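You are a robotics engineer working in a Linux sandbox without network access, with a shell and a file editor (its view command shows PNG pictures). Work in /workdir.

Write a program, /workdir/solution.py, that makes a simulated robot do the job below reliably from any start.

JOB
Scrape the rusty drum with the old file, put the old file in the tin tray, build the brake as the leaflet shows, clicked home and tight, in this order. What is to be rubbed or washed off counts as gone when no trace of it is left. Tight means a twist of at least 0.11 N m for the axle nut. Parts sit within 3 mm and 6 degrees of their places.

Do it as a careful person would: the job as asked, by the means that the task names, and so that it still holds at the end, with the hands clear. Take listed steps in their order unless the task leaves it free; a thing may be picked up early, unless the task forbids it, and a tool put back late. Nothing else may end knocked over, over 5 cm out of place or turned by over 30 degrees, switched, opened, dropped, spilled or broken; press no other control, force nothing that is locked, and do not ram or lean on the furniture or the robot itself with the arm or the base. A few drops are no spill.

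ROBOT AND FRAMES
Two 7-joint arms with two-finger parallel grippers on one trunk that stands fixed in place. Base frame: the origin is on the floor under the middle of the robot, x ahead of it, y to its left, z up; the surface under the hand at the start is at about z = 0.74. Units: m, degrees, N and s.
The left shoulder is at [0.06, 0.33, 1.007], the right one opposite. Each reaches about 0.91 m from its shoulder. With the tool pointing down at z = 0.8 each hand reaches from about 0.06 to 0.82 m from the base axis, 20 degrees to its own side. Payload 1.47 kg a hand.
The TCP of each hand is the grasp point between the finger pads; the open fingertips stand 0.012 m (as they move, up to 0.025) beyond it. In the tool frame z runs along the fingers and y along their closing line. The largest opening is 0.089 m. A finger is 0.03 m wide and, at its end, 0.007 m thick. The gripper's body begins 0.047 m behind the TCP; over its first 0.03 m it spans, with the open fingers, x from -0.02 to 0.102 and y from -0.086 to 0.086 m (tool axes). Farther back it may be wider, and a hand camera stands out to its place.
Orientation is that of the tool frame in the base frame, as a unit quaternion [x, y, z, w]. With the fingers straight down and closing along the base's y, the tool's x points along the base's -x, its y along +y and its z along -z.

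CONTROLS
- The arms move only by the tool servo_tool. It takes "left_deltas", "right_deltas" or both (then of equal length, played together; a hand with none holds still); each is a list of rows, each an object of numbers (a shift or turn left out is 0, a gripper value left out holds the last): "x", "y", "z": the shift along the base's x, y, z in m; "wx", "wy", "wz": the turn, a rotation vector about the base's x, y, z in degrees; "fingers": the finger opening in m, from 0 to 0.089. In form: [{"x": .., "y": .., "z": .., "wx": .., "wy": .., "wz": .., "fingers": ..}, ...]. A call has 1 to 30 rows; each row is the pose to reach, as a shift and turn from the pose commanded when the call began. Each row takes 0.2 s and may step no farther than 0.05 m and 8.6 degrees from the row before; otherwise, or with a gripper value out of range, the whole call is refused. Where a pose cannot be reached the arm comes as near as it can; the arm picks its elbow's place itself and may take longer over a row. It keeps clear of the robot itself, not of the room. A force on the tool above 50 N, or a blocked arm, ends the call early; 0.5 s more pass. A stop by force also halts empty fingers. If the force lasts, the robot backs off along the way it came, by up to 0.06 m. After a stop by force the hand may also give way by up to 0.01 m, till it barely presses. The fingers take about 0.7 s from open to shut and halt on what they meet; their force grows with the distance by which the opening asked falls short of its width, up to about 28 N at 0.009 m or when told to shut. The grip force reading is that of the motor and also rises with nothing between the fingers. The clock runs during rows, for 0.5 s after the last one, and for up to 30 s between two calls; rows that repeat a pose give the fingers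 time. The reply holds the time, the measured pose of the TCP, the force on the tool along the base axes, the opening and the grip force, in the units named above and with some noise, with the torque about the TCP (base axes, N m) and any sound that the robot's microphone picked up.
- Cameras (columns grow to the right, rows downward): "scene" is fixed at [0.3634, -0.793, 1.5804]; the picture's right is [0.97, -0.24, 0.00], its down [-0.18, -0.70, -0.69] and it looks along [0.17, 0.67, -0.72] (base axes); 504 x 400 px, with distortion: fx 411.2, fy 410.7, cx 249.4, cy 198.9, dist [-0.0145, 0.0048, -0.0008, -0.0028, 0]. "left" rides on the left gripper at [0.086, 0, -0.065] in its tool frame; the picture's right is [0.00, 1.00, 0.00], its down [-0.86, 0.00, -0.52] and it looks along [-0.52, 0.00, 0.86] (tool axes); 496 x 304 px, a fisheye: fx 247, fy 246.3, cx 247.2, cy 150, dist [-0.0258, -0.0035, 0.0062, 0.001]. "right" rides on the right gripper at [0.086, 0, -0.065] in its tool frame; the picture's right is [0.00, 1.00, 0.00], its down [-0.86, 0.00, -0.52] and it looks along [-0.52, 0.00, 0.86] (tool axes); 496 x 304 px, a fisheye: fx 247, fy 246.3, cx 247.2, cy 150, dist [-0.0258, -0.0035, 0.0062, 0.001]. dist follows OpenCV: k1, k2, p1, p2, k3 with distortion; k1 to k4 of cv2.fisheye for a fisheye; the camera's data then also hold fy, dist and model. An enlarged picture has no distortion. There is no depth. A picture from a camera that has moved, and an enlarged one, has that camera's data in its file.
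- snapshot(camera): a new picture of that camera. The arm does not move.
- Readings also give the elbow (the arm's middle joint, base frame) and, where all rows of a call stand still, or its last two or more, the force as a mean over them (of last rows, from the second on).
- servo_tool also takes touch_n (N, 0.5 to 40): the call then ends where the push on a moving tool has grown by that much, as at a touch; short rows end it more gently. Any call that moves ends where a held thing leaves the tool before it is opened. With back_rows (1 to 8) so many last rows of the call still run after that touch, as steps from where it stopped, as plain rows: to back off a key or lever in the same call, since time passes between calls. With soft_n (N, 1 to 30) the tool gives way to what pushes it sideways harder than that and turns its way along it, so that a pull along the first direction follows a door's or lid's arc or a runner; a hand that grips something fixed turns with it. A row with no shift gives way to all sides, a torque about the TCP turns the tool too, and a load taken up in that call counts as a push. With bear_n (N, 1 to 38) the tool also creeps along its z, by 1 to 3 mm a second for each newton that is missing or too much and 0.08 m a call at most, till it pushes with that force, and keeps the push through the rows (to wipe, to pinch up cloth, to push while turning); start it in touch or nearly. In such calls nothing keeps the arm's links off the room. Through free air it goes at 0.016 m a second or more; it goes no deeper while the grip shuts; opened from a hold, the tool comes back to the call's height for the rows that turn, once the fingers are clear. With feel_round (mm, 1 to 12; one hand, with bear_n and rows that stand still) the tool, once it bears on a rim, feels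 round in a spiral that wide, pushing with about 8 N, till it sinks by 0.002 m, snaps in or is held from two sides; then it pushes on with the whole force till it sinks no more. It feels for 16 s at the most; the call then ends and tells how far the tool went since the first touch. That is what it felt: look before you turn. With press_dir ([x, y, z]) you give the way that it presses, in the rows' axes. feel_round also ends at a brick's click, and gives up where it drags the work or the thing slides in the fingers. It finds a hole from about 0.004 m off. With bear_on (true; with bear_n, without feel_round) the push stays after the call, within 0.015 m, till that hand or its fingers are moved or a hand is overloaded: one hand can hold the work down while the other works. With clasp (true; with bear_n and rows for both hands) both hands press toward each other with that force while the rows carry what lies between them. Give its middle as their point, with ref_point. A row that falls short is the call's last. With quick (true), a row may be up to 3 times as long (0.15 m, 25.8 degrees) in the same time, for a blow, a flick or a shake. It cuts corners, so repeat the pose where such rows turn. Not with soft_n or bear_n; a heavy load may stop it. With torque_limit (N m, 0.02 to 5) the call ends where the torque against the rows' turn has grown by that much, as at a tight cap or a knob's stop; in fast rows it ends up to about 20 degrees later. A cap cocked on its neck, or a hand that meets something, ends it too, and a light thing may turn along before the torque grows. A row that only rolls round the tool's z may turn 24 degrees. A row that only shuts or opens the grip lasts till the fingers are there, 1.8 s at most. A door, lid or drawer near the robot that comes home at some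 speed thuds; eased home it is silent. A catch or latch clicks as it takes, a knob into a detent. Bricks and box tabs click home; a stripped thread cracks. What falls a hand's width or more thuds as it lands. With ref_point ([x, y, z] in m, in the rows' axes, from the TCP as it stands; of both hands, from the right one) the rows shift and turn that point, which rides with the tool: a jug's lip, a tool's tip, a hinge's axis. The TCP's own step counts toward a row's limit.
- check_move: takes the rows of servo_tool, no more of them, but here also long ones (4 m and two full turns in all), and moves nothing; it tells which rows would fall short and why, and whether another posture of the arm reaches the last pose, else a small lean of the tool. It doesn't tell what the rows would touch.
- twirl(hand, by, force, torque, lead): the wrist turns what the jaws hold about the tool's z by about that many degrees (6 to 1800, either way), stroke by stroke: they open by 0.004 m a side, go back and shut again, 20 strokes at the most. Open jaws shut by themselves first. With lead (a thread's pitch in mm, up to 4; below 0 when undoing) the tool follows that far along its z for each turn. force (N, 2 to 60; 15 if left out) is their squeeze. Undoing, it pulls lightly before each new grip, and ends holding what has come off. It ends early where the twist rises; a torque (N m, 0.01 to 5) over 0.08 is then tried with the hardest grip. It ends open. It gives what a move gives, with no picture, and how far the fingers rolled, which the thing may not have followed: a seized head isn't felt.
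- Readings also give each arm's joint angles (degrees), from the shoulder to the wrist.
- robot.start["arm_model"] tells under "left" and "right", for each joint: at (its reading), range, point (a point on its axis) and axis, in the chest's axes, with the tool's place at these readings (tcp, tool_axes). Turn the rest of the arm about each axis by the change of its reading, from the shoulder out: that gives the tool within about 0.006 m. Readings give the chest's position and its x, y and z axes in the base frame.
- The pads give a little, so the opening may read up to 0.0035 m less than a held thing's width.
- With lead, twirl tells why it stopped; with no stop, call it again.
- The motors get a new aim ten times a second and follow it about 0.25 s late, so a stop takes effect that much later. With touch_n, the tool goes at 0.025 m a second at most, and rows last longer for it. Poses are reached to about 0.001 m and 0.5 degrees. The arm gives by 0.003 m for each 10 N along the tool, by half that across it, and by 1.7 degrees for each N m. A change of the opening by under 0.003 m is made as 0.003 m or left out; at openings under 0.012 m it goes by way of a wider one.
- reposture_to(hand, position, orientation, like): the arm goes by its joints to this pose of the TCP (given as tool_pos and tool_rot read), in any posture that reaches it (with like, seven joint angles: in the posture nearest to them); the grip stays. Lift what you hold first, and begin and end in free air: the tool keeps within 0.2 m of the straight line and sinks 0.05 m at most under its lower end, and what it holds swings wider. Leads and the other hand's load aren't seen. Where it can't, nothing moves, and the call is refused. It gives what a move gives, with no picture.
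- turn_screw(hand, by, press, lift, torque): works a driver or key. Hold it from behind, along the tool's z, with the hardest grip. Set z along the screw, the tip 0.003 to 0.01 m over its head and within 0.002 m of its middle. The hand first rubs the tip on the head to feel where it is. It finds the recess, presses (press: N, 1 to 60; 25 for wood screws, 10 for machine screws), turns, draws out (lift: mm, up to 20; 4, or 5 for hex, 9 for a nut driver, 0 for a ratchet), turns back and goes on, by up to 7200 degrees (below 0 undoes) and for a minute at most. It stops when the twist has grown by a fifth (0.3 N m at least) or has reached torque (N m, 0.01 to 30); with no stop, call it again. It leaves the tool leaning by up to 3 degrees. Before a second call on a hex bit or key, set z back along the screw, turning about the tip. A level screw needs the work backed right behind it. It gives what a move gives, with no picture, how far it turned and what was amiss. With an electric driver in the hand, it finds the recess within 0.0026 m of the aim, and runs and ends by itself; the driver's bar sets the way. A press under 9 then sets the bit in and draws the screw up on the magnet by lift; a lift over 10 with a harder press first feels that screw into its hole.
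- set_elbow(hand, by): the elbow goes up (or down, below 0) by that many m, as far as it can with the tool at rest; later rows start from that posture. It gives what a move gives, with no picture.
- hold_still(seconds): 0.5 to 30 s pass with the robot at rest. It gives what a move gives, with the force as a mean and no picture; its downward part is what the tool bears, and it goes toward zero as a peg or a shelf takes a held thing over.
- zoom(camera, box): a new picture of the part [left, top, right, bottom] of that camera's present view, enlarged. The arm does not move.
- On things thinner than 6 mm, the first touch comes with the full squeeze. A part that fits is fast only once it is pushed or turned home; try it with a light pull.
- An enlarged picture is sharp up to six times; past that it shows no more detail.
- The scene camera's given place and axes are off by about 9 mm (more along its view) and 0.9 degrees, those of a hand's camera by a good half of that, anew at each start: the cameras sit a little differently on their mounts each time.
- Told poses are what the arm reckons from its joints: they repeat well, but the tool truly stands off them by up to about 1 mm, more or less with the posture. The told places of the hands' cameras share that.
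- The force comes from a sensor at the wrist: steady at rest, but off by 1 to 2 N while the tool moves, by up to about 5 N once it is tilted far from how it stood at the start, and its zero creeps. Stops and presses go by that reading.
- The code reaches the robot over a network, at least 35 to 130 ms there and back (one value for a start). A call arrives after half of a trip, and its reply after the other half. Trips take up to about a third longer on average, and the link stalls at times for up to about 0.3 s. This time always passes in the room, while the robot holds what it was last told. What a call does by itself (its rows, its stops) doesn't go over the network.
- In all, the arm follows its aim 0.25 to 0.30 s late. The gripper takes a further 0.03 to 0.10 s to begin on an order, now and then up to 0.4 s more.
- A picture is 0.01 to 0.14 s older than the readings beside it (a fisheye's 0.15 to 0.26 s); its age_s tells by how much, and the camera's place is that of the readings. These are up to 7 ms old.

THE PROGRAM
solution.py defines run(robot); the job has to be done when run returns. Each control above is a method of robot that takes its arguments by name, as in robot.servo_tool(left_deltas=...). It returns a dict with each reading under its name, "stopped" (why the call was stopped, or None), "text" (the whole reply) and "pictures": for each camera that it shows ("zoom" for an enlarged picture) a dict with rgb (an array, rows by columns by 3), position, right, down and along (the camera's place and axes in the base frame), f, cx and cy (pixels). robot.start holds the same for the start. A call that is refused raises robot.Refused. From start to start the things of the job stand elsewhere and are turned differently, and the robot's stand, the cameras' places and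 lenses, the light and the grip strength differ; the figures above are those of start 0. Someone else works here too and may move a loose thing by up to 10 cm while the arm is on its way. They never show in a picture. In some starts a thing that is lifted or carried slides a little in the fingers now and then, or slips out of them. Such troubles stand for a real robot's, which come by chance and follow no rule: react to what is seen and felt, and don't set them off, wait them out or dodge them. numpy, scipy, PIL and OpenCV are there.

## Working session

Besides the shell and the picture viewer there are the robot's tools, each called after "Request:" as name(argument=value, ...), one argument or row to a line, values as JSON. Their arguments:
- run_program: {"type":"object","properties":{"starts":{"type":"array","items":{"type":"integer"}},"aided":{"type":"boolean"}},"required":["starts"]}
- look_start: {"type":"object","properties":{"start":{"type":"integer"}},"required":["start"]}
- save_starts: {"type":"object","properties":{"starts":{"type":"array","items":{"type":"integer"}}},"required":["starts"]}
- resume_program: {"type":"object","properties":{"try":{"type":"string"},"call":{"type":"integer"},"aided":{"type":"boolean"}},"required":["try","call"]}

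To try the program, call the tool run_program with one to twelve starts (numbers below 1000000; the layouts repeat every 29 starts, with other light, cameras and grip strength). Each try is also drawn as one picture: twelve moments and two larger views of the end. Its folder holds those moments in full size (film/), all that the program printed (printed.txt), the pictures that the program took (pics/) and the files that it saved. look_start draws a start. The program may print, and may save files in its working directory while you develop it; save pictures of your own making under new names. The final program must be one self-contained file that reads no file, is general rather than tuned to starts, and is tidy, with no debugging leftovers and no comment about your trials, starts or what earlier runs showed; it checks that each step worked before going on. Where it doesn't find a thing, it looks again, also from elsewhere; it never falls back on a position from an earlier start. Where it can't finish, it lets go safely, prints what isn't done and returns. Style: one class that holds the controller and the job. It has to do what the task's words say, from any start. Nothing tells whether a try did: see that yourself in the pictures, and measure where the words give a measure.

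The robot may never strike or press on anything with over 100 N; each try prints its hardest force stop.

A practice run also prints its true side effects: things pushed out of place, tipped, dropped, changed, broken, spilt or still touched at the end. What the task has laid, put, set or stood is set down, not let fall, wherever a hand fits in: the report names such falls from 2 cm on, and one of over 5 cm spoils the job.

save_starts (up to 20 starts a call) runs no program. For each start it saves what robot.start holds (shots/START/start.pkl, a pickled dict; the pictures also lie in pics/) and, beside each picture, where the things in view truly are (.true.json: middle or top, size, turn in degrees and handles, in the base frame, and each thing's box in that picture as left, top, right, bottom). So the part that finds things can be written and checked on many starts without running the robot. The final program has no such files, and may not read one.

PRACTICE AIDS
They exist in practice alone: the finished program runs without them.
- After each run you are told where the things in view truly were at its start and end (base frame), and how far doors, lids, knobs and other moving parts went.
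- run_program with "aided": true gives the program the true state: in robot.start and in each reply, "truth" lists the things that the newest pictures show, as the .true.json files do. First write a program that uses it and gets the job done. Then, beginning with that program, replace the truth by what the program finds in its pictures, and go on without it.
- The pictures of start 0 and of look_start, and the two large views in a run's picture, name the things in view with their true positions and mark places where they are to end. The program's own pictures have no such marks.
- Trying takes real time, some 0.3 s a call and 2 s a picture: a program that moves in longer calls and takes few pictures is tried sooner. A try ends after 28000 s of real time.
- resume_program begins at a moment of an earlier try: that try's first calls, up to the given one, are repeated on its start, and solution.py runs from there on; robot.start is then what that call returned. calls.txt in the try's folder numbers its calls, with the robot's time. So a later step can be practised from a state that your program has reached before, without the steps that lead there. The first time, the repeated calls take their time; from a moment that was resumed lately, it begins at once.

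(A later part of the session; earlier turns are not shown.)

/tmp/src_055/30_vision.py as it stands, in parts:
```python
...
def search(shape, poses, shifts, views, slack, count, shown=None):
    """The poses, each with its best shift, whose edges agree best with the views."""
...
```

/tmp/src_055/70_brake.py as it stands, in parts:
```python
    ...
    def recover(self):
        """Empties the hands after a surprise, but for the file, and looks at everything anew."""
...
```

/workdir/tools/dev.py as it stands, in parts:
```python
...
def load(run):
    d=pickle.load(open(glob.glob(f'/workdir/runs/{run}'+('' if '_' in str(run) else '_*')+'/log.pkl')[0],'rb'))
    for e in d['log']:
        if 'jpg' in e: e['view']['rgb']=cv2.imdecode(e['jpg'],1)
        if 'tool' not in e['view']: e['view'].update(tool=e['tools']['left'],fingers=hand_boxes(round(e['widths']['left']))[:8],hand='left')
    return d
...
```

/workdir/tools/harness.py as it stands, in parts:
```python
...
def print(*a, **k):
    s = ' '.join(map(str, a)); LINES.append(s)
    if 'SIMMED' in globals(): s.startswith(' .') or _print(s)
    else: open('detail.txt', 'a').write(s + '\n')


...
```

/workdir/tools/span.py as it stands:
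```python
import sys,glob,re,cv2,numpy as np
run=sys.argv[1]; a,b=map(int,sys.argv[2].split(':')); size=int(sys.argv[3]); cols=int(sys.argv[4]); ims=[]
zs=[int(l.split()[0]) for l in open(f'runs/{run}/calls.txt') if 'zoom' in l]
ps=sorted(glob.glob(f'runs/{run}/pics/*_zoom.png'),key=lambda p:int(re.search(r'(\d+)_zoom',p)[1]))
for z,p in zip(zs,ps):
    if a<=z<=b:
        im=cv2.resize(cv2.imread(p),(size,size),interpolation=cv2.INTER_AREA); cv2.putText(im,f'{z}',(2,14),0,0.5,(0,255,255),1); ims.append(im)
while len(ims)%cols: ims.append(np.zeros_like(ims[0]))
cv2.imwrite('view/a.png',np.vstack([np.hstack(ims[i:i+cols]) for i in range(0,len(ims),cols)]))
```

View /workdir/view/a.png

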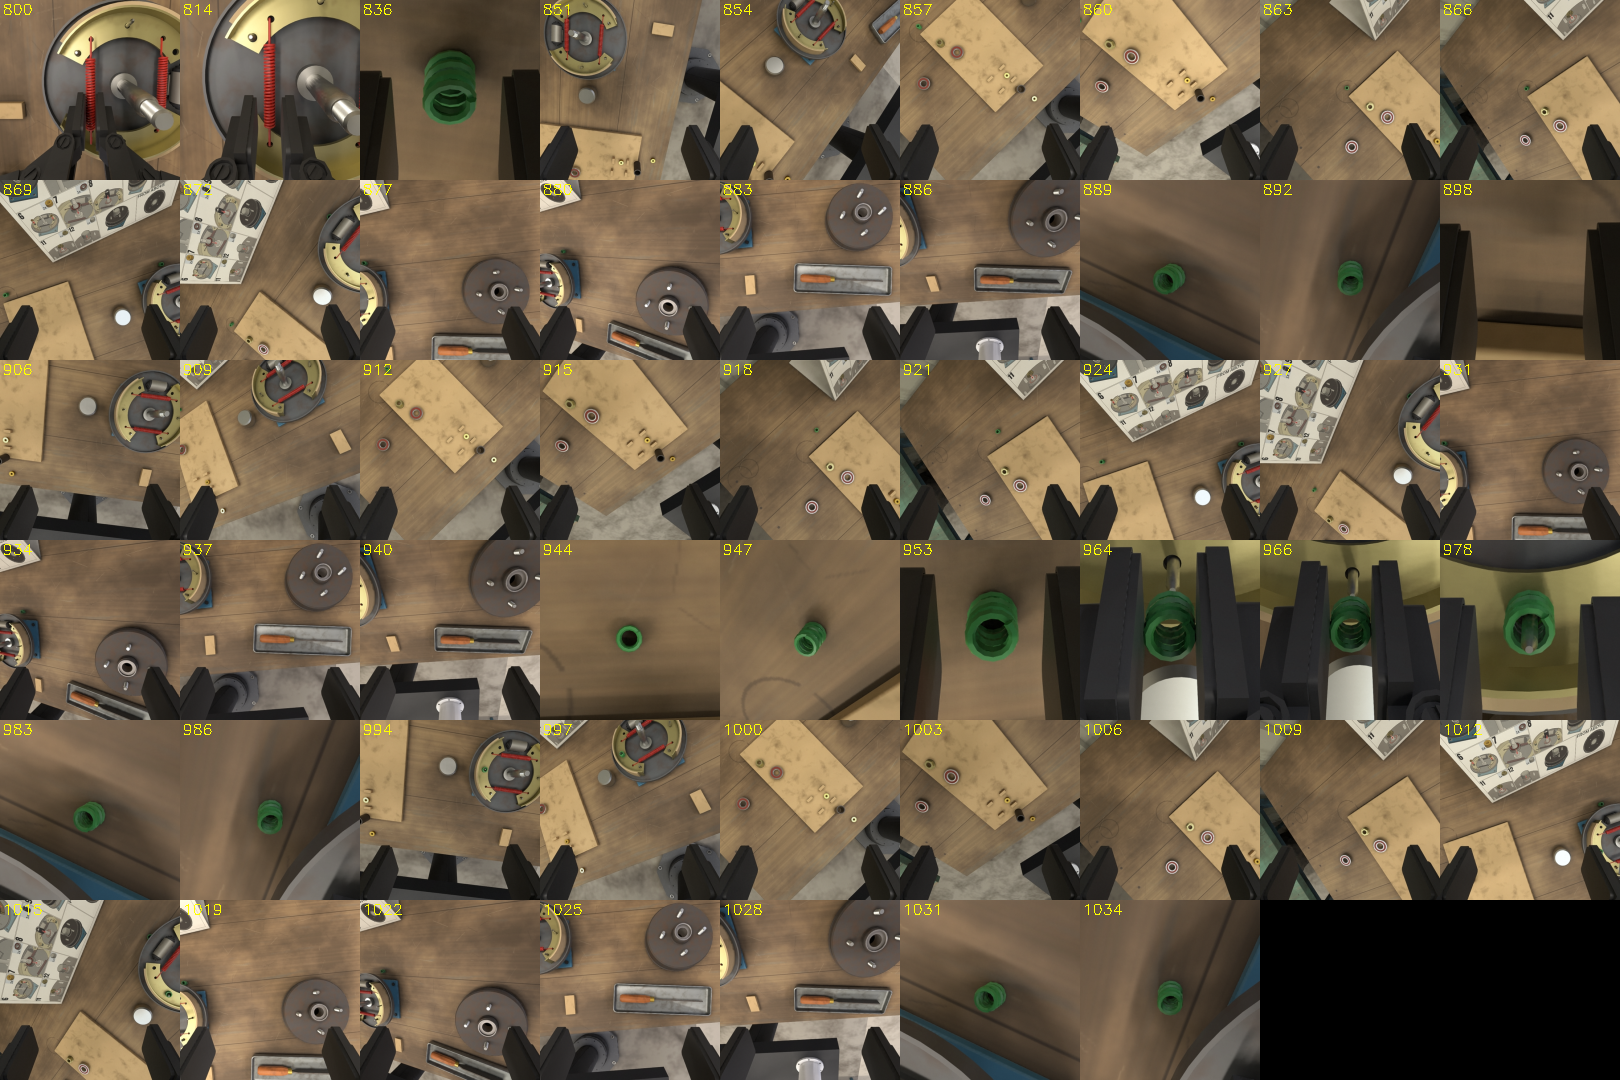

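```bash
cd /workdir && cat src/60_handling.py
```

```text
    # ------------------------------------------------------------ handling parts
    # A grip is the tool's pose in a thing's axes; a load's "held" is its pose in the tool's axes.

    def span(self, thing):
        """Lowest and highest level of a thing."""
        heights = self.skin(thing)[:, 2]
        return heights.min(), heights.max()

    def holds(self, hand):
        grasps = self.grasps(self.load[hand]["kind"])
        return max(grasps["least"] - 5.5, 1.2) < self.width(hand) < grasps["width"] + 2.5

    def check_hold(self, hand):
        if not self.holds(hand):
            raise Surprise("the " + self.load[hand]["kind"] + " is not held")

    def reach(self, hand, tool):
        """Goes the last bit to a grasp, minding touches, and backs off if the fingers meet something early."""
        start = self.tool(hand)
        self.move(hand, tool, touch_n=4)
        if norm((self.tool(hand) - tool)[:3, 3]) > 3.5:
            self.blocked.append((hand, tool))
            self.move(hand, start)
            raise Surprise("the fingers met something")

    def close_on(self, hand, thing, grip, tool):
        """Shuts the fingers on a thing that was planned to be taken with this grip and tool pose."""
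        self.fingers(hand, 0)
        thing["held"] = shift(apply(inv(self.tool(hand)), tool[:3, 3]) * [1, 0, 1]) @ inv(grip)
        self.load[hand] = thing

    def let_go(self, hand, spare=5):
        thing, self.load[hand] = self.load[hand], None
        thing["pose"] = self.tool(hand) @ thing["held"]
        self.fingers(hand, opened(self.grasps(thing["kind"])["width"], spare))

    def take(self, hand, thing, grip, tool, spare=9):
        """Shuts the hand on a thing with this grip, after a last look from just above; gives the force felt in free air."""
        width = self.grasps(thing["kind"])["width"]
        height = max(18, self.span(thing)[1] + 8 - apply(tool, corners_of(hand_boxes(width)[:1]))[:, 2].min())
        way = self.way_out(tool, hand_boxes(opened(width, spare)), self.obstacles(thing))
        way = Z if way is None else way
        way = way - way @ tool[:3, 1] * tool[:3, 1]
        way = thing["way"] = way / way[2]
        self.park(OTHER[hand])
        self.fingers(hand, opened(width, spare))
        self.travel(hand, shift(height * way) @ tool)
        pose, borne = self.glance(hand, thing, (2, 2, 0.3, 0.01, 0.01, 2))
        if borne is not None and borne < 0.5:
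            self.forget(thing)
            raise Surprise("the " + thing["kind"] + " is not where it was")
        tool, thing["pose"] = placed(tool, apply(pose @ inv(thing["pose"]), tool[:3, 3])), pose
        self.align(hand, shift(height * way) @ tool)
        free = self.force(hand)
        self.reach(hand, tool)
        self.close_on(hand, thing, grip, tool)
        return free

    def lift(self, hand):
        self.rise(hand, 30, 15, self.load[hand]["way"], touch_n=10)
        self.check_hold(hand)

    def check_load(self, hand):
        """Looks how the load truly sits between the fingers: about as it was taken, or slid down, or swung."""
        thing, tool, best = self.load[hand], self.tool(hand), 0.45
        thing["pose"], twisted = tool @ thing["held"], 6 * (thing["kind"] == "shoe")
        down = tool[:3, 1] * tool[2, 1] - Z + 0.01 * tool[:3, 2]
        axes = frame(down, np.cross(tool[:3, 1], down), tool[:3, 3])
        for span, swings, limits, margin, enough in (
                (3, (0, 0, 0), (1.5, 0.8, 1, 0.5, 4, 0.5), 0.03, 0.8), (8, (0, 0, 0), (0.4, 0.8, 6, 0.5, 4, 0.5), 0.05, 0.55),
                (12, (0, 20, twisted), (8, 0.8, 8, 0.5 + twisted / 2, 15, 0.5 + twisted), 0.1, 0)):
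            self.check_hold(hand)
            pose, borne = self.glance(hand, thing, limits, axes, span, swings)
            if borne is None:
                return
            if borne > best + margin:
                thing["held"] = inv(self.tool(hand)) @ pose
            if (best := max(best, borne)) > enough:
                return

    def set_down(self, hand, release, rest):
        """Lets the load go at this pose, or where it first touches, and looks how it came to rest."""
        thing = self.load[hand]
        self.travel(hand, lifted(release @ inv(thing["held"]), 25))
        self.check_load(hand)
        self.move(hand, lifted(tool := release @ inv(thing["held"]), 8))
        if not self.move(hand, lifted(tool, -8), touch_n=2) and (self.tool(hand) - tool)[2, 3] > 6:
            self.blocked.append((hand, tool))
            raise Surprise("the hand does not get down to the table")
        self.let_go(hand, 9)
        self.rise(hand, 45)
        thing.update(pose=rest, doubtful=False)
        self.find_again(thing, 12)

    def stages(self, thing, *hands):
        """Ways to set a part down within reach of these hands: cost, pose at which it is let go, pose in which it comes to rest."""
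        tilt, kind = angle(thing["pose"][:3, 2], Z), thing["kind"]
        ways = [(0, 0, 0)]
        if kind == "spring":
            ways = [(12, max(tilt, 90), max(tilt, 90))] + [(13, 30, 90), (14, 0, 90)] * int(tilt < 60)
        elif tilt > 45 and kind == "shoe":
            ways += [(12, 90, 90)]
        elif tilt > 45 and kind != "file":
            ways = [(0, 0, 0), (0.6, 20, 0), (0.6, -20, 0), (7, 90, 90), (7.5, 105, 90), (12, tilt, tilt)]
            ways += [(1.5, 40, 0), (1.5, -40, 0)] * (kind in ("bearing", "retainer", "nut"))
            ways += [(3, 54, 0), (3, -54, 0)] * (kind in ("bearing", "nut"))
        spots = self.plate[:3, 3] + grid(np.arange(-230, 151, 10), np.arange(-60, 481, 10), [0])
        spots[:, 2] = self.ground(spots)
        spots = spots[norm((spots - self.plate[:3, 3])[:, :2]) > 150]
        shoulders, others = [self.arm[hand]["shoulder"] for hand in hands], KDTree(self.obstacles(thing)[::2, :2])
        awkward = np.max([((norm((spots - shoulder)[:, :2]) - 510) / 90) ** 2 for shoulder in shoulders], 0)
        inward = heading(shoulders[0] - spots.mean(0))
        for cost, release, rest in ways:
            for yaw, spin in grid(np.arange(0, 360, 45) if kind in LONG else (0, 60, -60), (0, 30) if kind == "nut" else [0]):
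                poses = [turn((inward + yaw) * Z) @ turn(a * Y) @ turn(spin * Z) for a in (release, rest)]
                skins = [apply(pose, self.shapes[kind]["skin"]) for pose in poses]
                bases = [np.r_[skin[:, :2].mean(0), skin[:, 2].min()] for skin in skins]
                footprint = np.unique(np.round((skins[1] - bases[1])[:, :2] / 8), axis=0) * 8
                free = others.query(spots[:, None, :2] + footprint, distance_upper_bound=60)[0].min(1).clip(1, 60)
                rating = np.where(free > 11, awkward + 60 / free, np.inf)
                if np.isfinite(rating.min()):
                    yield (cost + 0.3 * rating.min(),
                           *(shift(spots[rating.argmin()] - base) @ pose for base, pose in zip(bases, poses)))

    def put_aside(self, hand):
        """Sets the load down on a free spot."""
        thing = self.load[hand]
        grasps, points = self.grasps(thing["kind"]), self.obstacles(thing)
        ways = [(cost + 4 * drop, lifted(release @ spin, drop), rest) for cost, release, rest in self.stages(thing, hand)
                for spin in grasps["spins"] for drop in (0, 4, 10)]
        paths = [[lifted(release @ inv(thing["held"]), height) for height in (3, 30)] for _, release, _ in ways]
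        best = self.choose("set the " + thing["kind"] + " down", hand, paths, np.array([way[0] for way in ways]),
                           hand_boxes(opened(grasps["width"])), points)
        self.set_down(hand, *ways[best][1:])

    def rough_pinches(self, thing):
        """Ways to get a part between the fingers just anyhow, as (cost, hand, tool pose, width), the easiest first."""
        skin, (centre, _) = self.skin(thing), self.ball(thing)
        end, found = skin[norm((skin - centre)[:, :2]).argmax()] - centre, []
        level = max(skin[:, 2].min() + 1.5, skin[:, 2].max() - 22)
        for along, yaw, pitch in grid((0, 0.7, -0.7), np.arange(0, 360, 15), (-20, 0, 20, 35, 50, 58, 66)):
            tips = placed(downward(yaw, pitch), np.r_[(centre + along * end)[:2], level]) @ shift(15 * np.sign(pitch) * X)
            x, y, z = apply(inv(tips), skin).T
            held = y[(np.abs(x) < 14.5) & (z < -0.5) & (z > -40)]
            if len(held) > 5 and (width := np.ptp(held)) < 70:
                tool = tips @ shift(0, held.min() + width / 2, -fingertip(width))
                found += [(self.effort(hand, tool) + width / 8 + 4 * abs(along) + abs(pitch) / 30, hand, tool, width)
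                          for hand in self.arm]
        return sorted((option for option in found if np.isfinite(option[0])), key=lambda option: option[0])

    def drag_paths(self, thing, shunned):
        """The best shifts that give a part more room, bring it within easy reach and take it away from a place."""
        skin, (centre, _), points = self.skin(thing), self.ball(thing), self.obstacles(thing)
        others = KDTree(points[np.abs(points[:, 2] - skin[:, 2].min() - 36) < 35, :2])

        def rating(path):
            gaps = [others.query(skin[::3, :2] + k * path[:2])[0].min() for k in np.linspace(0, 1, 12)]
            stretch = min(abs(norm((centre + path - arm["shoulder"])[:2]) - 490) for arm in self.arm.values())
            level = np.ptp(self.ground(skin + path)) == 0 and apply(inv(self.plate), centre + path)[0] > BENCH[0, 0] + 50
            return (stretch / 130) ** 2 + 60 / (gaps[-1] + 1) - norm(centre + path - shunned) / 25 \
                + 30 * (min(gaps) < min(gaps[0] - 1, 4)) + 60 * (not level)

        return sorted((length * compass(bearing) for length, bearing in grid((30, 50, 80), np.arange(0, 360, 20))), key=rating)[:10]

    def drag(self, thing, shunned):
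        """Pinches a part just anyhow and draws it to a better place; tells whether there was a way to do so."""
        points, paths = self.obstacles(thing), self.drag_paths(thing, shunned)
        for _, hand, tool, width in self.rough_pinches(thing):
            boxes = hand_boxes(round(opened(width)))
            way = self.way_out(tool, boxes, np.vstack([points, self.skin(thing)]))
            for path in paths if way is not None else ():
                if all(self.room(shift(k * path) @ tool, boxes, points, 1) > 0.8 for k in (0.15, 0.3, 0.6, 1)) \
                        and all(posture(self.arm[hand], shift(more) @ tool) is not None for more in (0 * Z, 30 * way, path)):
                    self.park(OTHER[hand])
                    self.fingers(hand, opened(width))
                    self.travel(hand, shift(25 * way) @ tool)
                    self.reach(hand, tool)
                    self.fingers(hand, 0)
                    self.move(hand, shift(path + 2 * Z) @ tool, 10, touch_n=8)
                    thing["pose"] = shift((self.tool(hand) - tool)[:3, 3] * [1, 1, 0]) @ thing["pose"]
                    self.fingers(hand, opened(width))
                    self.rise(hand, 30, way=way, touch_n=8)
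                    self.find_again(thing, 14)
                    return True
        return False

    def make_room(self, thing):
        """Draws a part that has no proper grasp to a better place, or else a neighbour out of its way."""
        centre = self.ball(thing)[0]
        near = sorted(((norm(self.skin(other) - centre).min() * (other is not thing), other) for other in self.things
                       if other["kind"] in STOCK and not other.get("fixed")), key=lambda pair: pair[0])
        if not any(self.drag(other, centre) for distance, other in near if distance < 130):
            raise Trouble("the " + thing["kind"] + " cannot be reached")

    def meeting(self, grips):
        """Where in the air a part is best passed between hands that hold it with these grips."""
        left, right = grips["left"][:3, 2], grips["right"][:3, 2]
        across = unit(right - left) if norm(right - left) > 0.1 else grips["left"][:3, 0]
        own = inv(frame(across, left + right + 0.01 * grips["left"][:3, 0]))
        poses = np.array([shift(x, y, self.table + 230) @ turn(yaw * Z) @ turn(tilt * Y) @ frame(Y, -Z) @ own
                          for x, y, yaw, tilt in grid(self.plate[0, 3] + [-170, -130], (-60, 0, 60), (-40, -20, 0, 20, 40),
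                                                      np.arange(-180, 180, 20))])
        cost = sum(self.effort(hand, poses @ grip) for hand, grip in grips.items())
        for i in np.argsort(cost)[:12]:
            if np.isfinite(cost[i]) and all(posture(self.arm[hand], drawn_back(poses[i] @ grip, back)) is not None
                                            for hand, grip in grips.items() for back in (0, 130)):
                return cost[i], poses[i]
        return np.inf, None

    def ranked(self, kind, end, count=60):
        """The best grasps under these options, as (cost, grip, tool pose)."""
        grasps, (bound, work_out), found = self.grasps(kind), end, []
        for index in np.argsort(grasps["cost"] + bound)[:min(6 * count, np.isfinite(bound).sum())]:
            cost, tool = work_out(index)
            if tool is not None:
                found.append((cost + grasps["cost"][index], grasps["tool"][index], tool))
        return sorted(found, key=lambda option: option[0])[:count]

    def passing(self, kind, giver, gives, takes):
        """The cheapest pair of ranked grasps that lets the giver pass a part to the other hand, and where."""
        wide, best = opened(self.grasps(kind)["width"]), (np.inf, None, None, None)
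        for give, take in sorted(((g, t) for g in gives for t in takes), key=lambda pair: pair[0][0] + pair[1][0]):
            cost = give[0] + take[0]
            if cost + 2.5 > best[0]:
                break
            if all(hands_apart(drawn_back(give[1], one), wide, drawn_back(take[1], other), wide) > 4
                   for one, other in ((0, 0), (0, 20), (20, 0), (0, 50), (50, 0))):
                more, pose = self.meeting({giver: give[1], OTHER[giver]: take[1]})
                if cost + more < best[0]:
                    best = cost + more, give, take, pose
        return best

    def hand_over(self, giver, grip, pose):
        """Passes the giver's load, held at this pose, to the other hand, which takes it with this grip."""
        taker, thing, tool = OTHER[giver], self.load[giver], pose @ grip
        wide = opened(self.grasps(thing["kind"])["width"])
        self.travel(giver, pose @ inv(thing["held"]))
        self.check_load(giver)
        self.align(giver, pose @ inv(thing["held"]))
        self.fingers(taker, wide)
        self.travel(taker, drawn_back(tool, 130))
        self.check_hold(giver)
        self.align(taker, drawn_back(tool, 40))
        self.reach(taker, tool)
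        self.load[giver] = None
        self.close_on(taker, thing, grip, tool)
        self.fingers(giver, wide)
        self.follow({giver: between(self.aim[giver], drawn_back(self.aim[giver], 110), 20)})
        self.park(giver)
        self.check_hold(taker)

    def plans(self, thing, goal):
        """Ways to get a part to its goal: cost, the first hand, its grip and tool pose, and what comes then."""
        kind, points, best = thing["kind"], self.obstacles(thing), np.inf
        takes = {hand: self.options(hand, kind, thing["pose"], points, True) for hand in self.arm}
        puts = {hand: self.fittings(hand, kind, goal, points) for hand in self.arm}
        hands = [hand for hand in self.arm if np.isfinite(takes[hand][0]).any()]
        last = min(self.arm, key=lambda hand: puts[hand][0].min() + 2 * (hand not in hands))
        for hand in hands if not thing.get("doubtful") else ():
            cost, grip, tools = self.cheapest(kind, takes[hand], puts[hand])
            if grip is not None:
                best = min(best, cost)
                yield cost, hand, grip, tools[0], dict(place=tools[1] @ inv(grip))
        for extra, release, rest, hand in sorted(((*stage, hand) for hand in hands for stage in self.stages(thing, hand, last)),
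                                                 key=lambda stage: stage[0]):
            if extra + 3.5 > best:
                break
            cost, grip, tools = self.cheapest(kind, takes[hand], self.options(hand, kind, release, points))
            if grip is not None and 0.3 * cost + extra + 3 < best:
                after = min(self.cheapest(kind, self.options(then, kind, rest, points, True), puts[then])[0] for then in self.arm)
                best = min(best, cost := 0.3 * cost + extra + 1.5 + min(after, 25))
                yield cost, hand, grip, tools[0], dict(release=tools[1] @ inv(grip), rest=rest)
        for hand in hands if best > 9 and self.shapes[kind]["size"] > 18 else ():
            cost, give, take, pose = self.passing(kind, hand, self.ranked(kind, takes[hand]), self.ranked(kind, puts[OTHER[hand]]))
            if pose is not None:
                yield cost + 2, hand, *give[1:], dict(meeting=pose, grip=take[1], place=take[2] @ inv(take[1]))

    def fetch(self, kind, goal):
        """Gets a loose part into a hand with a grip that suits the goal; gives the hand and the part's pose there."""
        for _ in range(9):
            loose = [thing for thing in self.all(kind) if not thing.get("fixed")]
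            astray = [thing for thing in loose if norm((self.ball(thing)[0] - goal[:3, 3])[:2]) < 170
                      and self.span(thing)[1] > self.plate[2, 3]]
            plans = [(thing, *plan) for thing in astray or loose for plan in self.plans(thing, goal)]
            if not plans:
                self.find_again(thing := (astray or loose)[0], 12)
                if not any(self.plans(thing, goal)):
                    self.make_room(thing)
                continue
            thing, _, hand, grip, tool, then = min(plans, key=lambda plan: plan[1])
            self.take(hand, thing, grip, tool)
            self.lift(hand)
            if "release" in then:
                self.set_down(hand, **then)
                continue
            if "meeting" in then:
                self.hand_over(hand, then["grip"], then["meeting"])
                hand = OTHER[hand]
            return hand, then["place"]
        raise Trouble("the " + kind + " could not be taken the right way")
```

```bash
cd /workdir && cat tools/state.py tools/sims.sh; cat src/58_grasping.py; cat src/40_hand.py
```

```text
"exec: job(run_start, checkpoint) gives a BrakeJob in the kinematic stand-in, in the state of that checkpoint"
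import sys,re
src=open('/workdir/tools/sim.py').read()
exec(src[:src.index('import os; os.chdir')].replace('N=int(sys.argv[1]) if len(sys.argv)>1 else 0','N=0'))
def job(run,cp=None):
    d=pickle.load(open(f'/workdir/runs/{run}/log.pkl','rb')); n=int(run.split('start')[1])
    j=BrakeJob(Proxy(Sim(n%29 if n%29<20 else 0)))
    vars(j).update(pickle.loads(d['check'][cp or list(d['check'])[-1]][1]))
    if cp is None: j.things=d['things']
    return j
#!/bin/bash
cd /workdir; printf '%s\n' "$@" | xargs -P2 -I{} sh -c 'timeout 280 python3 -u tools/sim.py {} > /tmp/sim{}.txt 2>&1'
for n in "$@"; do echo "--- $n: $(grep -c 'set down' /tmp/sim$n.txt) staged, $(grep -c 'taken over' /tmp/sim$n.txt) passed; $(grep CHECKP /tmp/sim$n.txt | tail -1) $(tail -1 /tmp/sim$n.txt)"; grep "SIM\|DEBUG\|Trouble:\|Error\|Looking\|rust views [012]" /tmp/sim$n.txt | uniq | cut -c1-170; done
    # ------------------------------------------------------------ choosing grasps

    def way_out(self, tool, boxes, points):
        """How a hand gets free from this pose, for each mm of height: straight up, or else back along its fingers."""
        for way in (Z, tool[:3, 2] / tool[2, 2]):
            if all(self.room(shift(height * way) @ tool, boxes, points, 1) > 0.8 for height in (0.6, 8, 20, 40)):
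                return way
        return None

    def options(self, hand, kind, pose, points, taking=False):
        """For a part to be put at this pose, or taken from it: each grasp's least cost, and a function that works one out."""
        arm, grasps = self.arm[hand], self.grasps(kind)
        tools = (pose @ grasps["spins"])[None] @ grasps["tool"][:, None]
        points = points[norm(points - pose[:3, 3]) < 330]
        wide = opened(grasps["width"], 9 if taking else 5)
        boxes = hand_boxes(wide)
        corners = corners_of(boxes).T + (fingertip(grasps["width"]) - fingertip(wide)) * Z[:, None]
        tips = (tools[..., :3, :3] @ corners[:, :8] + tools[..., :3, 3:]).swapaxes(-1, -2)
        gaps = np.minimum((tips[..., 2] - self.ground(tips)).min(-1),
                          (tools[..., 2, :3] @ corners).min(-1) + tools[..., 2, 3] - self.table)
        costs = self.effort(hand, tools) + np.maximum(1.3 - gaps, 0) + (grasps["width"] * tools[..., 2, 1] / 16) ** 2
        costs[(gaps <= 0.3) | (angle(tools[..., :3, 2], -Z) >= 66)] = np.inf

        @cache
        def work_out(index):
            best = np.inf, None
            for spin in np.argsort(costs[index]):
                tool, cost = tools[index, spin], costs[index, spin]
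                if cost >= best[0]:
                    break
                room = self.room(tool, boxes, points, 4, 3)
                cost += 0.12 * max(4 - room, 0) ** 2
                if room < 0.8 or cost >= best[0] or (way := self.way_out(tool, boxes, points)) is None:
                    continue
                cost += 0 if way is Z else 6 if taking else np.inf
                if cost < best[0] and np.isfinite(strain(arm, shift(25 * way) @ tool)) and posture(arm, tool) is not None:
                    best = cost, tool
            return best

        return costs.min(1), work_out

    def fittings(self, hand, kind, pose, points):
        """The options for a part at its place in the brake."""
        bound, work_out = self.options(hand, kind, pose, points)
        return np.where(self.grasps(kind)["final"], bound, np.inf), work_out

    def cheapest(self, kind, *ends, patience=600):
        """The grasp that suits all these options best: cost, grip and a tool pose for each."""
        own = self.grasps(kind)["cost"]
        least, best = own + sum(bound for bound, _ in ends), (np.inf, None, None)
        for index in np.argsort(least)[:patience]:
            if least[index] >= best[0] - 0.05:
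                break
            cost, tools = own[index], []
            for _, work_out in ends:
                if cost < best[0]:
                    more, tool = work_out(index)
                    cost, tools = cost + more, tools + [tool]
            if cost < best[0]:
                best = cost, self.grasps(kind)["tool"][index], tools
        return best


# ---------------------------------------------------------------- hand and arm

MOUNT = frame((-0.5171, 0, 0.856), Y, (86.2, 0, -65.1))
WIDE = 89


def fingertip(opening):
    """How far the fingertips stand beyond the TCP."""
    return np.sqrt(55 ** 2 - (opening / 2 - 9) ** 2) - 30


@cache
def hand_boxes(opening):
    """The hand as boxes (low and high corner, tool axes); all but the fingers have a margin."""
    half, tip = opening / 2, fingertip(opening)
    side = [(-15, half, tip - 12, 15, half + 7, tip),
            (-15, half, tip - 44, 15, half + 12.5, tip - 12),
            (-16, half, tip - 56, 16, half + 25, tip - 37),
            (-17, half, -95, 17, 52 + 0.8 * half, tip - 52)]
    middle = [(-22, -52, -80, 22, 52, -46.5), (0, -30, -90, 42, 30, -46.5), (-39, -54, -170, 39, 54, -68), (-62, -35, -150, 0, 35, -78),
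              (68, -24, -102, 114, 24, -58), (0, -18, -150, 114, 18, -85), (-55, -55, -300, 55, 55, -150)]
    mirrored = [(x0, -y1, z0, x1, -y0, z1) for x0, y0, z0, x1, y1, z1 in side]
    return np.array(side + mirrored + middle, float).reshape(-1, 2, 3)


def corners_of(boxes):
    return boxes[:, grid((0, 1), (0, 1), (0, 1)).astype(int), np.arange(3)].reshape(-1, 3)


def box_distance(boxes, points, limit=30):
    """Least distance from points to boxes, along a box axis (below 0 inside), at most limit."""
    points = np.ascontiguousarray(points.T, np.float32)
    near = (points > boxes[:, 0].min(0)[:, None] - limit) & (points < boxes[:, 1].max(0)[:, None] + limit)
    points = points[:, near[0] & near[1] & near[2]]
    middle, half = boxes.mean(1).T.astype(np.float32), (boxes[:, 1] - boxes[:, 0]).T.astype(np.float32) / 2
    out = np.abs(points[:, None] - middle[..., None]) - half[..., None]
    return float(out.max(0).min(initial=limit))


@cache
def hand_frame(opening):
    """Points on the edges of the hand's boxes."""
    return np.vstack([line(a, b, 3 + abs(a[2]) / 20)["edges"][0][:, :3] for box in hand_boxes(opening)
                      for a in corners_of(box[None]) for b in corners_of(box[None])
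                      if (a != b).sum() == 1 and (b >= a).all()])


def hands_apart(one, one_opening, other, other_opening):
    """Free distance between two hands."""
    return min(box_distance(hand_boxes(one_opening), apply(inv(one) @ other, hand_frame(other_opening)), 12),
               box_distance(hand_boxes(other_opening), apply(inv(other) @ one, hand_frame(one_opening)), 12))


def drawn_back(tool, distance):
    return tool @ shift(-distance * Z)


def easiest_pair(ones, others, back, gap):
    """Of two lists of (cost, grip) on studs, the cheapest grips with which either hand can come and go."""
    pairs = sorted(((a + b, one, other) for a, one in ones for b, other in others), key=lambda pair: pair[0])
    return next(((cost, one, other) for cost, one, other in pairs
                 if all(hands_apart(drawn_back(one, a), 24, drawn_back(other, b), 24) > gap
                        for a, b in ((0, 0), (0, back), (back, 0)))), (np.inf, None, None))


def make_arm(model, chest):
    axes, points = unit(model["axis"]) @ chest[:3, :3].T, apply(chest, 1000 * np.array(model["point"]))
    twists = np.zeros((7, 4, 4))
    twists[:, :3, :3] = np.cross(axes[:, None], -np.eye(3))
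    twists[:, :3, 3] = np.cross(points, axes)
    tool = chest @ frame(model["tool_axes"][2], model["tool_axes"][0], 1000 * np.array(model["tcp"]))
    return dict(at=np.array(model["at"]), range=np.array(model["range"]), axes=axes, points=points,
                twists=twists, squares=twists @ twists, tool=tool, shoulder=points[1])


def forward(arm, joints):
    """The tool's pose and each joint's axis and place at these joint angles."""
    t = np.radians(joints - arm["at"])[:, None, None]
    links = np.eye(4) + np.sin(t) * arm["twists"] + (1 - np.cos(t)) * arm["squares"]
    for i in range(1, 7):
        links[i] = links[i - 1] @ links[i]
    axes = np.einsum("ijk,ik->ij", links[:, :3, :3], arm["axes"])
    points = np.einsum("ijk,ik->ij", links[:, :3, :3], arm["points"]) + links[:, :3, 3]
    return links[6] @ arm["tool"], axes, points


def wrist_turn(arm, tools):
    """How far the camera's side is turned from pointing away from the shoulder."""
    x, z = tools[..., :3, 0], tools[..., :3, 2]
    level = x + x[..., 2:] / np.maximum(1 - z[..., 2:], 1e-6) * (z - Z)
    return wrap(heading(level) - heading(tools[..., :3, 3] - 247 * z - arm["shoulder"]))


def strain(arm, tools):
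    """A quick measure of how awkward poses are for the arm; infinite out of its reach."""
    z = tools[..., :3, 2]
    wrist = tools[..., :3, 3] - 247 * z - arm["shoulder"]
    stretch = norm(wrist - 76 * unit(wrist - z * (wrist * z).sum(-1, keepdims=True)))
    lean = angle(z, -Z)
    cost = (lean / 40) ** 2 + (np.maximum(stretch - 605, 0) / 30) ** 2 + (np.maximum(280 - stretch, 0) / 60) ** 2
    from_other = norm((wrist + 2 * arm["shoulder"][1] * Y)[..., :2])
    cost += (wrist_turn(arm, tools) / 170) ** 4 + (np.maximum(220 - from_other, 0) / 30) ** 2
    crossed = (from_other < 165) | (wrist[..., 0] < 100) & (wrist[..., 1] * np.sign(arm["shoulder"][1]) < -390)
    return np.where((stretch < 644) & (stretch > 170) & (lean < 100) & ~crossed, cost, np.inf)


def posture(arm, tool, margin=10):
    """Joint angles with the elbow up that reach the pose, well within their ranges, or None."""
    if not np.isfinite(strain(arm, tool)):
        return None
    facing = heading(tool[:3, 3] - 247 * tool[:3, 2] - arm["shoulder"])
    joints = np.array([np.sign(arm["axes"][0, 2]) * facing, 15, 0, 85, 0, 70,
                       np.sign(arm["axes"][6, 2]) * wrist_turn(arm, tool)])
    for i in range(28):
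        now, axes, points = forward(arm, joints)
        miss = np.r_[(tool[:3, 3] - now[:3, 3]) / 300, cv2.Rodrigues(tool[:3, :3] @ now[:3, :3].T)[0][:, 0]]
        if i > 12 and norm(miss) < 1e-3:
            joints[6] = wrap(joints[6])
            inside = (joints > arm["range"][:, 0] + margin) & (joints < arm["range"][:, 1] - margin)
            return joints if inside.all() else None
        slopes = np.vstack([np.cross(axes, now[:3, 3] - points).T / 300, axes.T])
        back = slopes.T @ np.linalg.inv(slopes @ slopes.T + 5e-4 * np.eye(6))
        relax = -0.5 * np.radians(joints) * [0, 0, 1, 0, 1, 0, 0] * (i < 10)
        step = np.degrees(back @ (miss - slopes @ relax) + relax)
        joints = joints + step * min(1, 25 / (np.abs(step).max() + 1e-9))
    return None


def halts(arm, begin, end):
    """Joint angles at which to halt between two postures, the last being the end.

    The robot only goes evenly by its joints as long as that keeps the tool near the straight line.
    """
    way = np.array([forward(arm, joints)[0][:3, 3] for joints in np.linspace(begin, end, 9)])
    chord = np.linspace(way[0], way[-1], 9)
    if norm(way - chord).max() < 130 and way[:, 2].min() > chord[:, 2].min() - 30:
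        return [end]
    return halts(arm, begin, (begin + end) / 2) + halts(arm, (begin + end) / 2, end)


def between(a, b, step=45, swing=8):
    """Poses on the straight way from a to b, the last being b."""
    way, spin = b[:3, 3] - a[:3, 3], twist(a, b)
    count = max(1, int(np.ceil(max(norm(way) / step, norm(spin) / swing))))
    return [placed(turn(spin * k) @ a, a[:3, 3] + way * k) for k in np.arange(1, count + 1) / count]


def lifted(pose, height):
    return shift(height * Z) @ pose


# ---------------------------------------------------------------- grasps

LONG, ROUND = ("shoe", "spring", "file"), ("bearing", "spacer", "coil", "retainer", "cap")


def symmetries(kind):
    """The turns that make no difference to a part; a retainer looks the same upside down, but does not snap so."""
    step = dict(nut=60, cylinder=180, spring=180, shoe=360, file=360).get(kind, 15)
    flips = (0,) if kind in (*SNAPS, "nut") else (0, 180)
    return np.array([turn(flip * X, 15 * Z * (kind == "shoe")) @ turn(spin * Z)
                     for flip in flips for spin in range(0, 360, step)])


def pinches(kind):
    """Where a part can be pinched: frame (y along the closing line), width, pad contact (x, z) and its worth."""
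    down = downward(0)

    def upright(low, high):
        return grid([0], spaced(low, high, 0.7))

    if kind == "shoe":
        rim = [(turn(a * Z) @ shift(85.4, 0, 23.5) @ downward(side), 7.3,
                grid(1.49 * np.sign(side) * (spaced(-61, 61, 1.3) - a), spaced(-6, 6, 1)))
               for a in (-56, -52, -45, -30, -15, 0, 15, 30, 45, 52, 56) for side in (90, -90)]
        return rim + [(turn(a * Z) @ frame(X, side, (68, 0, 15)), 3.6, grid(spaced(-40, 40, 2), spaced(-11, 11, 1)))
                      for a in (-20, 0, 20) for side in (Y, -Y)]
    if kind == "spring":
        return [(turn(a * Y) @ shift(0, y, 0) @ downward(90), 9.6, grid(spaced(-35, 35, 2) - y, (-1, 0, 1)))
                for a in np.arange(0, 360, 7.5) for y in (0, -20, 20, -30, 30) + (-10, 10) * int(a == 0)]
    if kind == "file":
        return [(turn(roll * X) @ shift(x, 0, 0) @ downward(side), width,
                 grid(spaced(*ends, 2) - x, (-1.5, 0, 1.5)) * [np.cos(np.radians(side)), 1])
                for places, rolls, width, ends in (((12, 27, 42, 60), [0], 20, (-5, 125)),
                                                   ((-67, -90), (0, 45, 90, 135), 24, (-118, -51)))
                for x, roll, side in grid(places, rolls, (0, 180))]
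    if kind == "cylinder":
        return [(down, 54, grid(spaced(-2.5, 2.5, 1), spaced(-2.5, 2.5, 1)))]
    width, contact = dict(bearing=(40, upright(-5, 5)), spacer=(24, upright(-20, 20)), coil=(13.3, upright(-6.5, 6.5)),
                          retainer=(16, upright(-4, 4)), cap=(51.5, upright(-14, 18)),
                          nut=(19, grid(spaced(-5, 5, 1), spaced(-6, 3.4, 0.7))))[kind]
    flange = [(turn(a * Z) @ down, 25.4, upright(3.6, 6)) for a in (0, 30)]
    return [(down, width, contact)] + flange * (kind == "nut")


def make_grasps(kind, shape):
    """Tool poses in the part's axes that hold it well, with their costs, and its width in the fingers."""
    tools, costs, widths = [], [], []
    reach, slack = dict(spacer=20, cap=18).get(kind, 6), dict(shoe=5).get(kind, 1.6)
    for base, width, contact in pinches(kind):
        tip = fingertip(width)
        contact = np.c_[contact[:, 0], 0 * contact[:, 0], contact[:, 1]]
        pitches = np.arange(-180, 180, 10) if kind in (*SNAPS, "nut") else \
            np.arange(-50, 51, 10) if kind in LONG else np.arange(-90, 91, 10)
        offsets = (0, -5, 5, -10, 10) if kind not in LONG else (0,)
        depths = spaced(-reach / 2, reach + 4, reach / 4)
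        if kind == "spring":
            pitches, depths = (0, -8, 8, -16, 16, -24, 24, -36, 36, -50, 50), (1.6, 2.8, 3.8, 8, 16)
        for pitch, aside, depth in grid(pitches, offsets, depths):
            if kind == "spring":
                depth = (depth - 15 * np.sin(np.radians(abs(pitch)))) / np.cos(np.radians(pitch))
            tool = turn(pitch * Y) @ shift(aside, 0, depth - tip)
            x, _, z = apply(inv(tool), contact).T
            under = (np.abs(x) < 14.3) & (z < tip - 0.7) & (z > tip - 40)
            share = under.mean() * max(1, np.ptp(contact[:, 0]) / 30)
            if share < (0.2 if kind == "spring" else 0.33) or depth > reach + 4:
                continue
            part = apply(inv(base @ tool), shape["skin"])
            if min(box_distance(hand_boxes(width + spare), part - deeper * Z, 1)
                   for spare, deeper in ((slack, 0), (9, 1.5))) < 0.1:
                continue
            tools.append(base @ tool)
            widths.append(width)
            off_centre = norm(base[:2, 3] - shape["skin"][:, :2].mean(0))
            costs.append(-np.log(min(share, 1)) + (aside / 14) ** 2 + 1 / (2 + tip - z[under].mean())
                         + (off_centre / 45) ** 2)
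    tools, widths = np.array(tools), np.array(widths)
    final = dict(nut=(tools[:, 2, 2] < -0.9999) & (norm(tools[:, :2, 3]) < 0.1) & (widths == widths.min()),
                 spring=np.abs(tools[:, 2, 1]) < 0.01).get(kind, widths > 0)
    return dict(tool=tools, cost=np.array(costs), spins=symmetries(kind), final=final,
                width=widths.max(), least=widths.min())


def opened(width, spare=9):
    """An opening that leaves a part of this width free."""
    return min(max(width + spare, 13), WIDE)


def file_grip(slant=0):
    """The tool's pose on the file's handle, butt in the palm, with the file swung this much toward the camera."""
    return turn(90 * X) @ shift(-77, 0, 0) @ downward(0, 90 - slant)


def stud_grip(out, way, side):
    """The tool's pose, pointing this way, on the drum's stud that lies toward out; side is the camera's, along z."""
    tool = drawn_back(frame(way, side * Z, STUD * out), fingertip(9) - 10)
    return lifted(tool, 48.5 - apply(tool, corners_of(hand_boxes(9)[:1]))[:, 2].min())


def roll_over():
    """The drum's pose at each degree as it is tipped over toward x, from open side up to studs up.

    Early on it is drawn back as well, so that it stays within reach of both arms.
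    """
    rim, poses = np.array([(60, 0, 73), (92, 0, 46), (95, 0, 43), (97.5, 0, 10), (97.5, 0, 5), (95, 0, 0)]), [OPEN_UP]
    for _ in range(180):
        points = apply(poses[-1], rim)
        poses.append(turn(Y, points[apply(turn(Y / 2), points)[:, 2].argmin()]) @ poses[-1])
    return np.array([shift(-np.interp(tilt, (6, 38), (0, 75)) * X) @ pose for tilt, pose in enumerate(poses)])


def strokes(inner, outer, count):
    """Angles and radii of a zigzag over a sector of the drum's floor; it lingers by the hub and by the wall."""
    way = []
    for i in range(count):
        radius = np.interp((i, i + 1), (count / 7, count - count / 7), (inner, outer))
        half = (180 / len(SECTORS) + np.degrees(7 / radius)) * (-1) ** i * [1, -1]
        way.append(np.linspace(*zip(half, radius), int(np.ptp(half) / 7.6) + 2)[1:])
    return np.vstack([[(side, inner) for side in spaced(0, 180 / len(SECTORS) + np.degrees(7 / inner), 7)], *way])


FILE_END, SECTORS = 125 * X, np.arange(6) * 60 + 30
OPEN_UP = shift(73 * Z) @ turn(180 * X)
OTHER = dict(left="right", right="left")
HEADROOM, MARGIN, LEVELS = 58, 26, np.array([0, 100, 140, 180, 215, 250, 290, 340, 390, 440])
THREAD, TIGHT = 1.5, 0.2

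# ---------------------------------------------------------------- the job

# What lies about: how many of each, and the colour by which it is told from the bench.
STOCK = dict(file=(1, "odd"), shoe=(2, "odd"), spring=(2, "red"), bearing=(2, "odd"), cap=(1, "grey"),
             cylinder=(1, "odd"), spacer=(1, "dark"), coil=(2, "green"), nut=(1, "odd"), retainer=(2, "odd"))

# The leaflet's steps: the part, its pose on the backing plate and the height from which it is brought down.
STEPS = [("cylinder", shift(66, 0, 16.3), 10),
         ("shoe", turn(90 * Z), 30), ("shoe", turn(-90 * Z), 30),
         ("spring", shift(40, 0, 21), 13), ("spring", shift(-40, 0, 21), 13),
         ("coil", shift(0, 69, 23.5), 25), ("coil", shift(0, -69, 23.5), 25),
         ("retainer", shift(0, 69, 35.3), 10), ("retainer", shift(0, -69, 35.3), 10),
         ("bearing", shift(0, 0, 18), 86), ("spacer", shift(0, 0, 44), 74),
         ("drum", shift(0, 0, 3)),
         ("bearing", shift(0, 0, 70.2), 34), ("nut", shift(0, 0, 82), 22), ("cap", shift(0, 0, 82), 34)]

SNAPS = ("cylinder", "spring", "retainer", "cap")

# The bench in the axes of the plate, which is bolted to it: its top, and the places that are looked over.
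BENCH = np.array([(-284, -640), (400, 742)])
TILES = [(-130, 130), (-130, 450), (160, 470), (160, 200), (50, -280), (-170, -250)]
```

```bash
cd /workdir && python3 - <<'E'
import re
for run in ('055_start28','054_start21','055_start150'):
    L=[l.split() for l in open(f'runs/{run}/calls.txt')]
    # a recover() starts with hold_still that is not followed by a zoom and lasts ~1.5 s or more
    for i in range(2,len(L)-2):
        if L[i][3]=='hold_still' and L[i+1][3]!='zoom' and float(L[i][1])-float(L[i-1][1])>1.45:
            print(run,[f'{l[0]}:{l[1]}:{l[3][:4]}' for l in L[i-5:i+4]])
E
head -3 runs/055_start150/calls.txt; ls runs/055_start150/pics | head -5; cat runs/055_start150/pics/$(ls runs/055_start150/pics | grep zoom.json | head -1)
```

```text
055_start28 ['474:1008.5:hold', '475:1008.5:zoom', '476:1011.6:repo', '477:1012.6:hold', '478:1012.7:zoom', '479:1016.5:hold', '480:1017.5:serv', '481:1018.3:serv', '482:1020.1:repo']
055_start28 ['622:1244.7:serv', '623:1246.7:serv', '624:1248.1:serv', '625:1249.2:serv', '626:1250.9:repo', '627:1252.5:hold', '628:1253.4:serv', '629:1254.4:serv', '630:1255.7:serv']
054_start21 ['1140:2005.3:serv', '1141:2006.6:serv', '1142:2008.4:serv', '1143:2009.7:serv', '1144:2011.3:serv', '1145:2013.0:hold', '1146:2014.0:serv', '1147:2015.2:serv', '1148:2016.2:serv']
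054_start21 ['1429:2616.2:serv', '1430:2617.4:serv', '1431:2618.7:serv', '1432:2619.9:serv', '1433:2621.7:serv', '1434:2623.2:hold', '1435:2625.0:serv', '1436:2626.3:serv', '1437:2628.4:repo']
055_start150 ['712:1380.9:serv', '713:1382.6:serv', '714:1383.7:serv', '715:1385.5:serv', '716:1386.7:serv', '717:1388.3:hold', '718:1389.4:serv', '719:1390.9:serv', '720:1391.9:serv']
055_start150 ['840:1576.3:serv', '841:1577.6:serv', '842:1579.4:serv', '843:1581.1:serv', '844:1583.2:repo', '845:1584.8:hold', '846:1585.9:serv', '847:1587.0:serv', '848:1588.5:serv']
055_start150 ['894:1673.4:serv', '895:1676.1:repo', '896:1677.4:serv', '897:1678.5:hold', '898:1678.7:zoom', '899:1680.3:hold', '900:1681.4:serv', '901:1682.8:serv', '902:1683.7:serv']
055_start150 ['982:1830.4:hold', '983:1830.5:zoom', '984:1834.2:repo', '985:1835.3:hold', '986:1835.5:zoom', '987:1865.3:hold', '988:1867.2:serv', '989:1868.1:serv', '990:1871.0:repo']
055_start150 ['1032:1946.7:repo', '1033:1947.8:hold', '1034:1948.0:zoom', '1035:1979.5:serv', '1036:1982.4:repo', '1037:1984.4:hold', '1038:1986.0:serv', '1039:1987.1:serv', '1040:1990.1:repo']
055_start150 ['1075:2031.3:repo', '1076:2032.4:hold', '1077:2032.5:zoom', '1078:2060.2:serv', '1079:2062.9:repo', '1080:2064.8:hold', '1081:2065.7:serv', '1082:2066.8:serv', '1083:2069.2:repo']
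055_start150 ['1122:2136.9:hold', '1123:2137.1:zoom', '1124:2140.0:repo', '1125:2141.1:hold', '1126:2141.3:zoom', '1127:2166.1:hold', '1128:2167.0:serv', '1129:2167.9:serv', '1130:2170.6:repo']
055_start150 ['1169:2239.9:hold', '1170:2240.1:zoom', '1171:2242.9:repo', '1172:2244.1:hold', '1173:2244.2:zoom', '1174:2268.8:hold', '1175:2270.5:serv', '1176:2271.4:serv', '1177:2274.9:repo']
055_start150 ['1216:2342.0:hold', '1217:2342.2:zoom', '1218:2345.0:repo', '1219:2346.2:hold', '1220:2346.3:zoom', '1221:2371.3:hold', '1222:2372.3:serv', '1223:2373.2:serv', '1224:2376.1:repo']
055_start150 ['1263:2443.9:hold', '1264:2444.0:zoom', '1265:2446.9:repo', '1266:2448.0:hold', '1267:2448.2:zoom', '1268:2473.1:hold', '1269:2474.0:serv', '1270:2474.9:serv', '1271:2477.8:repo']
055_start150 ['1310:2548.6:hold', '1311:2548.8:zoom', '1312:2552.4:repo', '1313:2553.6:hold', '1314:2553.7:zoom', '1315:2579.5:hold', '1316:2581.1:serv', '1317:2582.0:serv', '1318:2585.5:repo']
1 6.8 s reposture_to
2 9.5 s reposture_to
3 10.6 s hold_still
000_left.json
000_left.png
000_right.json
000_right.png
000_scene.json
{"position": [0.616, -0.1464, 1.0676], "right": [-0.994, -0.1091, -0.0024], "down": [-0.1063, 0.9641, 0.2432], "along": [-0.0242, 0.2421, -0.97], "f": 473.7, "cx": 247.2, "cy": 314.1, "age_s": 0.228}
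```

```bash
cd /workdir && sed -n 585,680p runs/055_start28/calls.txt | awk '{printf "%s:%s:%s ", $1,$2,substr($4,1,4)}'; python3 tools/span.py 055_start28 590:700 260 6; cat > tools/cam.py <<'E'
import sys,glob,re,json
run=sys.argv[1]; a,b=map(int,sys.argv[2].split(':'))
zs=[int(l.split()[0]) for l in open(f'runs/{run}/calls.txt') if 'zoom' in l]
ps=sorted(glob.glob(f'runs/{run}/pics/*_zoom.json'),key=lambda p:int(re.search(r'(\d+)_zoom',p)[1]))
for z,p in zip(zs,ps):
    if a<=z<=b: print(z,p.split('/')[-1],json.load(open(p)))
E
python3 tools/cam.py 055_start28 600:650
```

```text
585:1180.8:serv 586:1181.9:hold 587:1181.9:zoom 588:1183.1:serv 589:1184.0:serv 590:1186.2:serv 591:1187.4:serv 592:1194.0:serv 593:1195.3:serv 594:1196.7:serv 595:1199.0:repo 596:1201.6:repo 597:1203.6:serv 598:1204.6:hold 599:1204.7:zoom 600:1205.8:serv 601:1206.8:serv 602:1207.9:serv 603:1210.5:serv 604:1211.7:serv 605:1212.7:serv 606:1214.0:serv 607:1215.4:serv 608:1218.3:serv 609:1220.2:repo 610:1222.0:repo 611:1225.3:serv 612:1226.4:hold 613:1226.4:zoom 614:1227.5:serv 615:1228.5:serv 616:1229.5:serv 617:1231.7:serv 618:1232.7:serv 619:1233.7:serv 620:1236.7:serv 621:1243.3:serv 622:1244.7:serv 623:1246.7:serv 624:1248.1:serv 625:1249.2:serv 626:1250.9:repo 627:1252.5:hold 628:1253.4:serv 629:1254.4:serv 630:1255.7:serv 631:1258.8:repo 632:1260.0:serv 633:1261.2:serv 634:1263.2:repo 635:1264.2:hold 636:1264.3:zoom 637:1266.5:repo 638:1267.5:hold 639:1267.6:zoom 640:1269.4:repo 641:1270.5:hold 642:1270.5:zoom 643:1271.8:repo 644:1272.8:hold 645:1272.9:zoom 646:1275.5:repo 647:1276.6:hold 648:1276.6:zoom 649:1278.7:repo 650:1279.8:hold 651:1279.8:zoom 652:1281.1:repo 653:1282.2:hold 654:1282.2:zoom 655:1283.5:repo 656:1284.5:hold 657:1284.6:zoom 658:1286.4:repo 659:1287.6:serv 660:1289.3:repo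 661:1290.4:hold 662:1290.5:zoom 663:1292.3:repo 664:1293.4:hold 665:1293.4:zoom 666:1296.0:repo 667:1297.0:hold 668:1297.1:zoom 669:1299.0:repo 670:1300.1:hold 671:1300.2:zoom 672:1310.2:repo 673:1312.3:repo 674:1313.3:hold 675:1313.4:zoom 676:1315.3:repo 677:1316.3:hold 678:1316.4:zoom 679:1334.7:serv 680:1335.8:serv 613 666_zoom.json {'position': [0.6278, -0.1715, 1.0162], 'right': [-0.9454, -0.0992, 0.3106], 'down': [-0.2418, 0.8523, -0.4638], 'along': [-0.2187, -0.5136, -0.8298], 'f': 411.7, 'cx': 291.3, 'cy': 231.6, 'age_s': 0.219}
636 690_zoom.json {'position': [0.4696, 0.1267, 1.1807], 'right': [-0.4436, -0.8963, -0.0001], 'down': [-0.8962, 0.4435, -0.0123], 'along': [0.0111, -0.0054, -0.9999], 'f': 374.2, 'cx': 255.6, 'cy': 261.6, 'age_s': 0.194}
639 693_zoom.json {'position': [0.6688, 0.0286, 1.1294], 'right': [-0.4415, -0.8972, 0.0032], 'down': [-0.783, 0.3871, 0.4869], 'along': [-0.4381, 0.2125, -0.8734], 'f': 374.1, 'cx': 257.2, 'cy': 261.0, 'age_s': 0.184}
642 696_zoom.json {'position': [0.5692, 0.3895, 1.169], 'right': [-0.5082, -0.8612, -0.0008], 'down': [-0.8345, 0.4923, 0.2476], 'along': [-0.2128, 0.1265, -0.9688], 'f': 372.6, 'cx': 254.9, 'cy': 262.6, 'age_s': 0.19}
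645 699_zoom.json {'position': [0.4479, 0.5771, 1.1572], 'right': [0.0405, -0.9481, 0.3154], 'down': [-0.9974, -0.0571, -0.0435], 'along': [0.0592, -0.3128, -0.9479], 'f': 373.5, 'cx': 254.3, 'cy': 262.0, 'age_s': 0.207}
648 702_zoom.json {'position': [0.7589, 0.458, 1.1804], 'right': [0.1757, -0.9844, -0.0002], 'down': [-0.9844, -0.1757, -0.0111], 'along': [0.0109, 0.0022, -0.9999], 'f': 372.7, 'cx': 253.2, 'cy': 263.3, 'age_s': 0.206}
```

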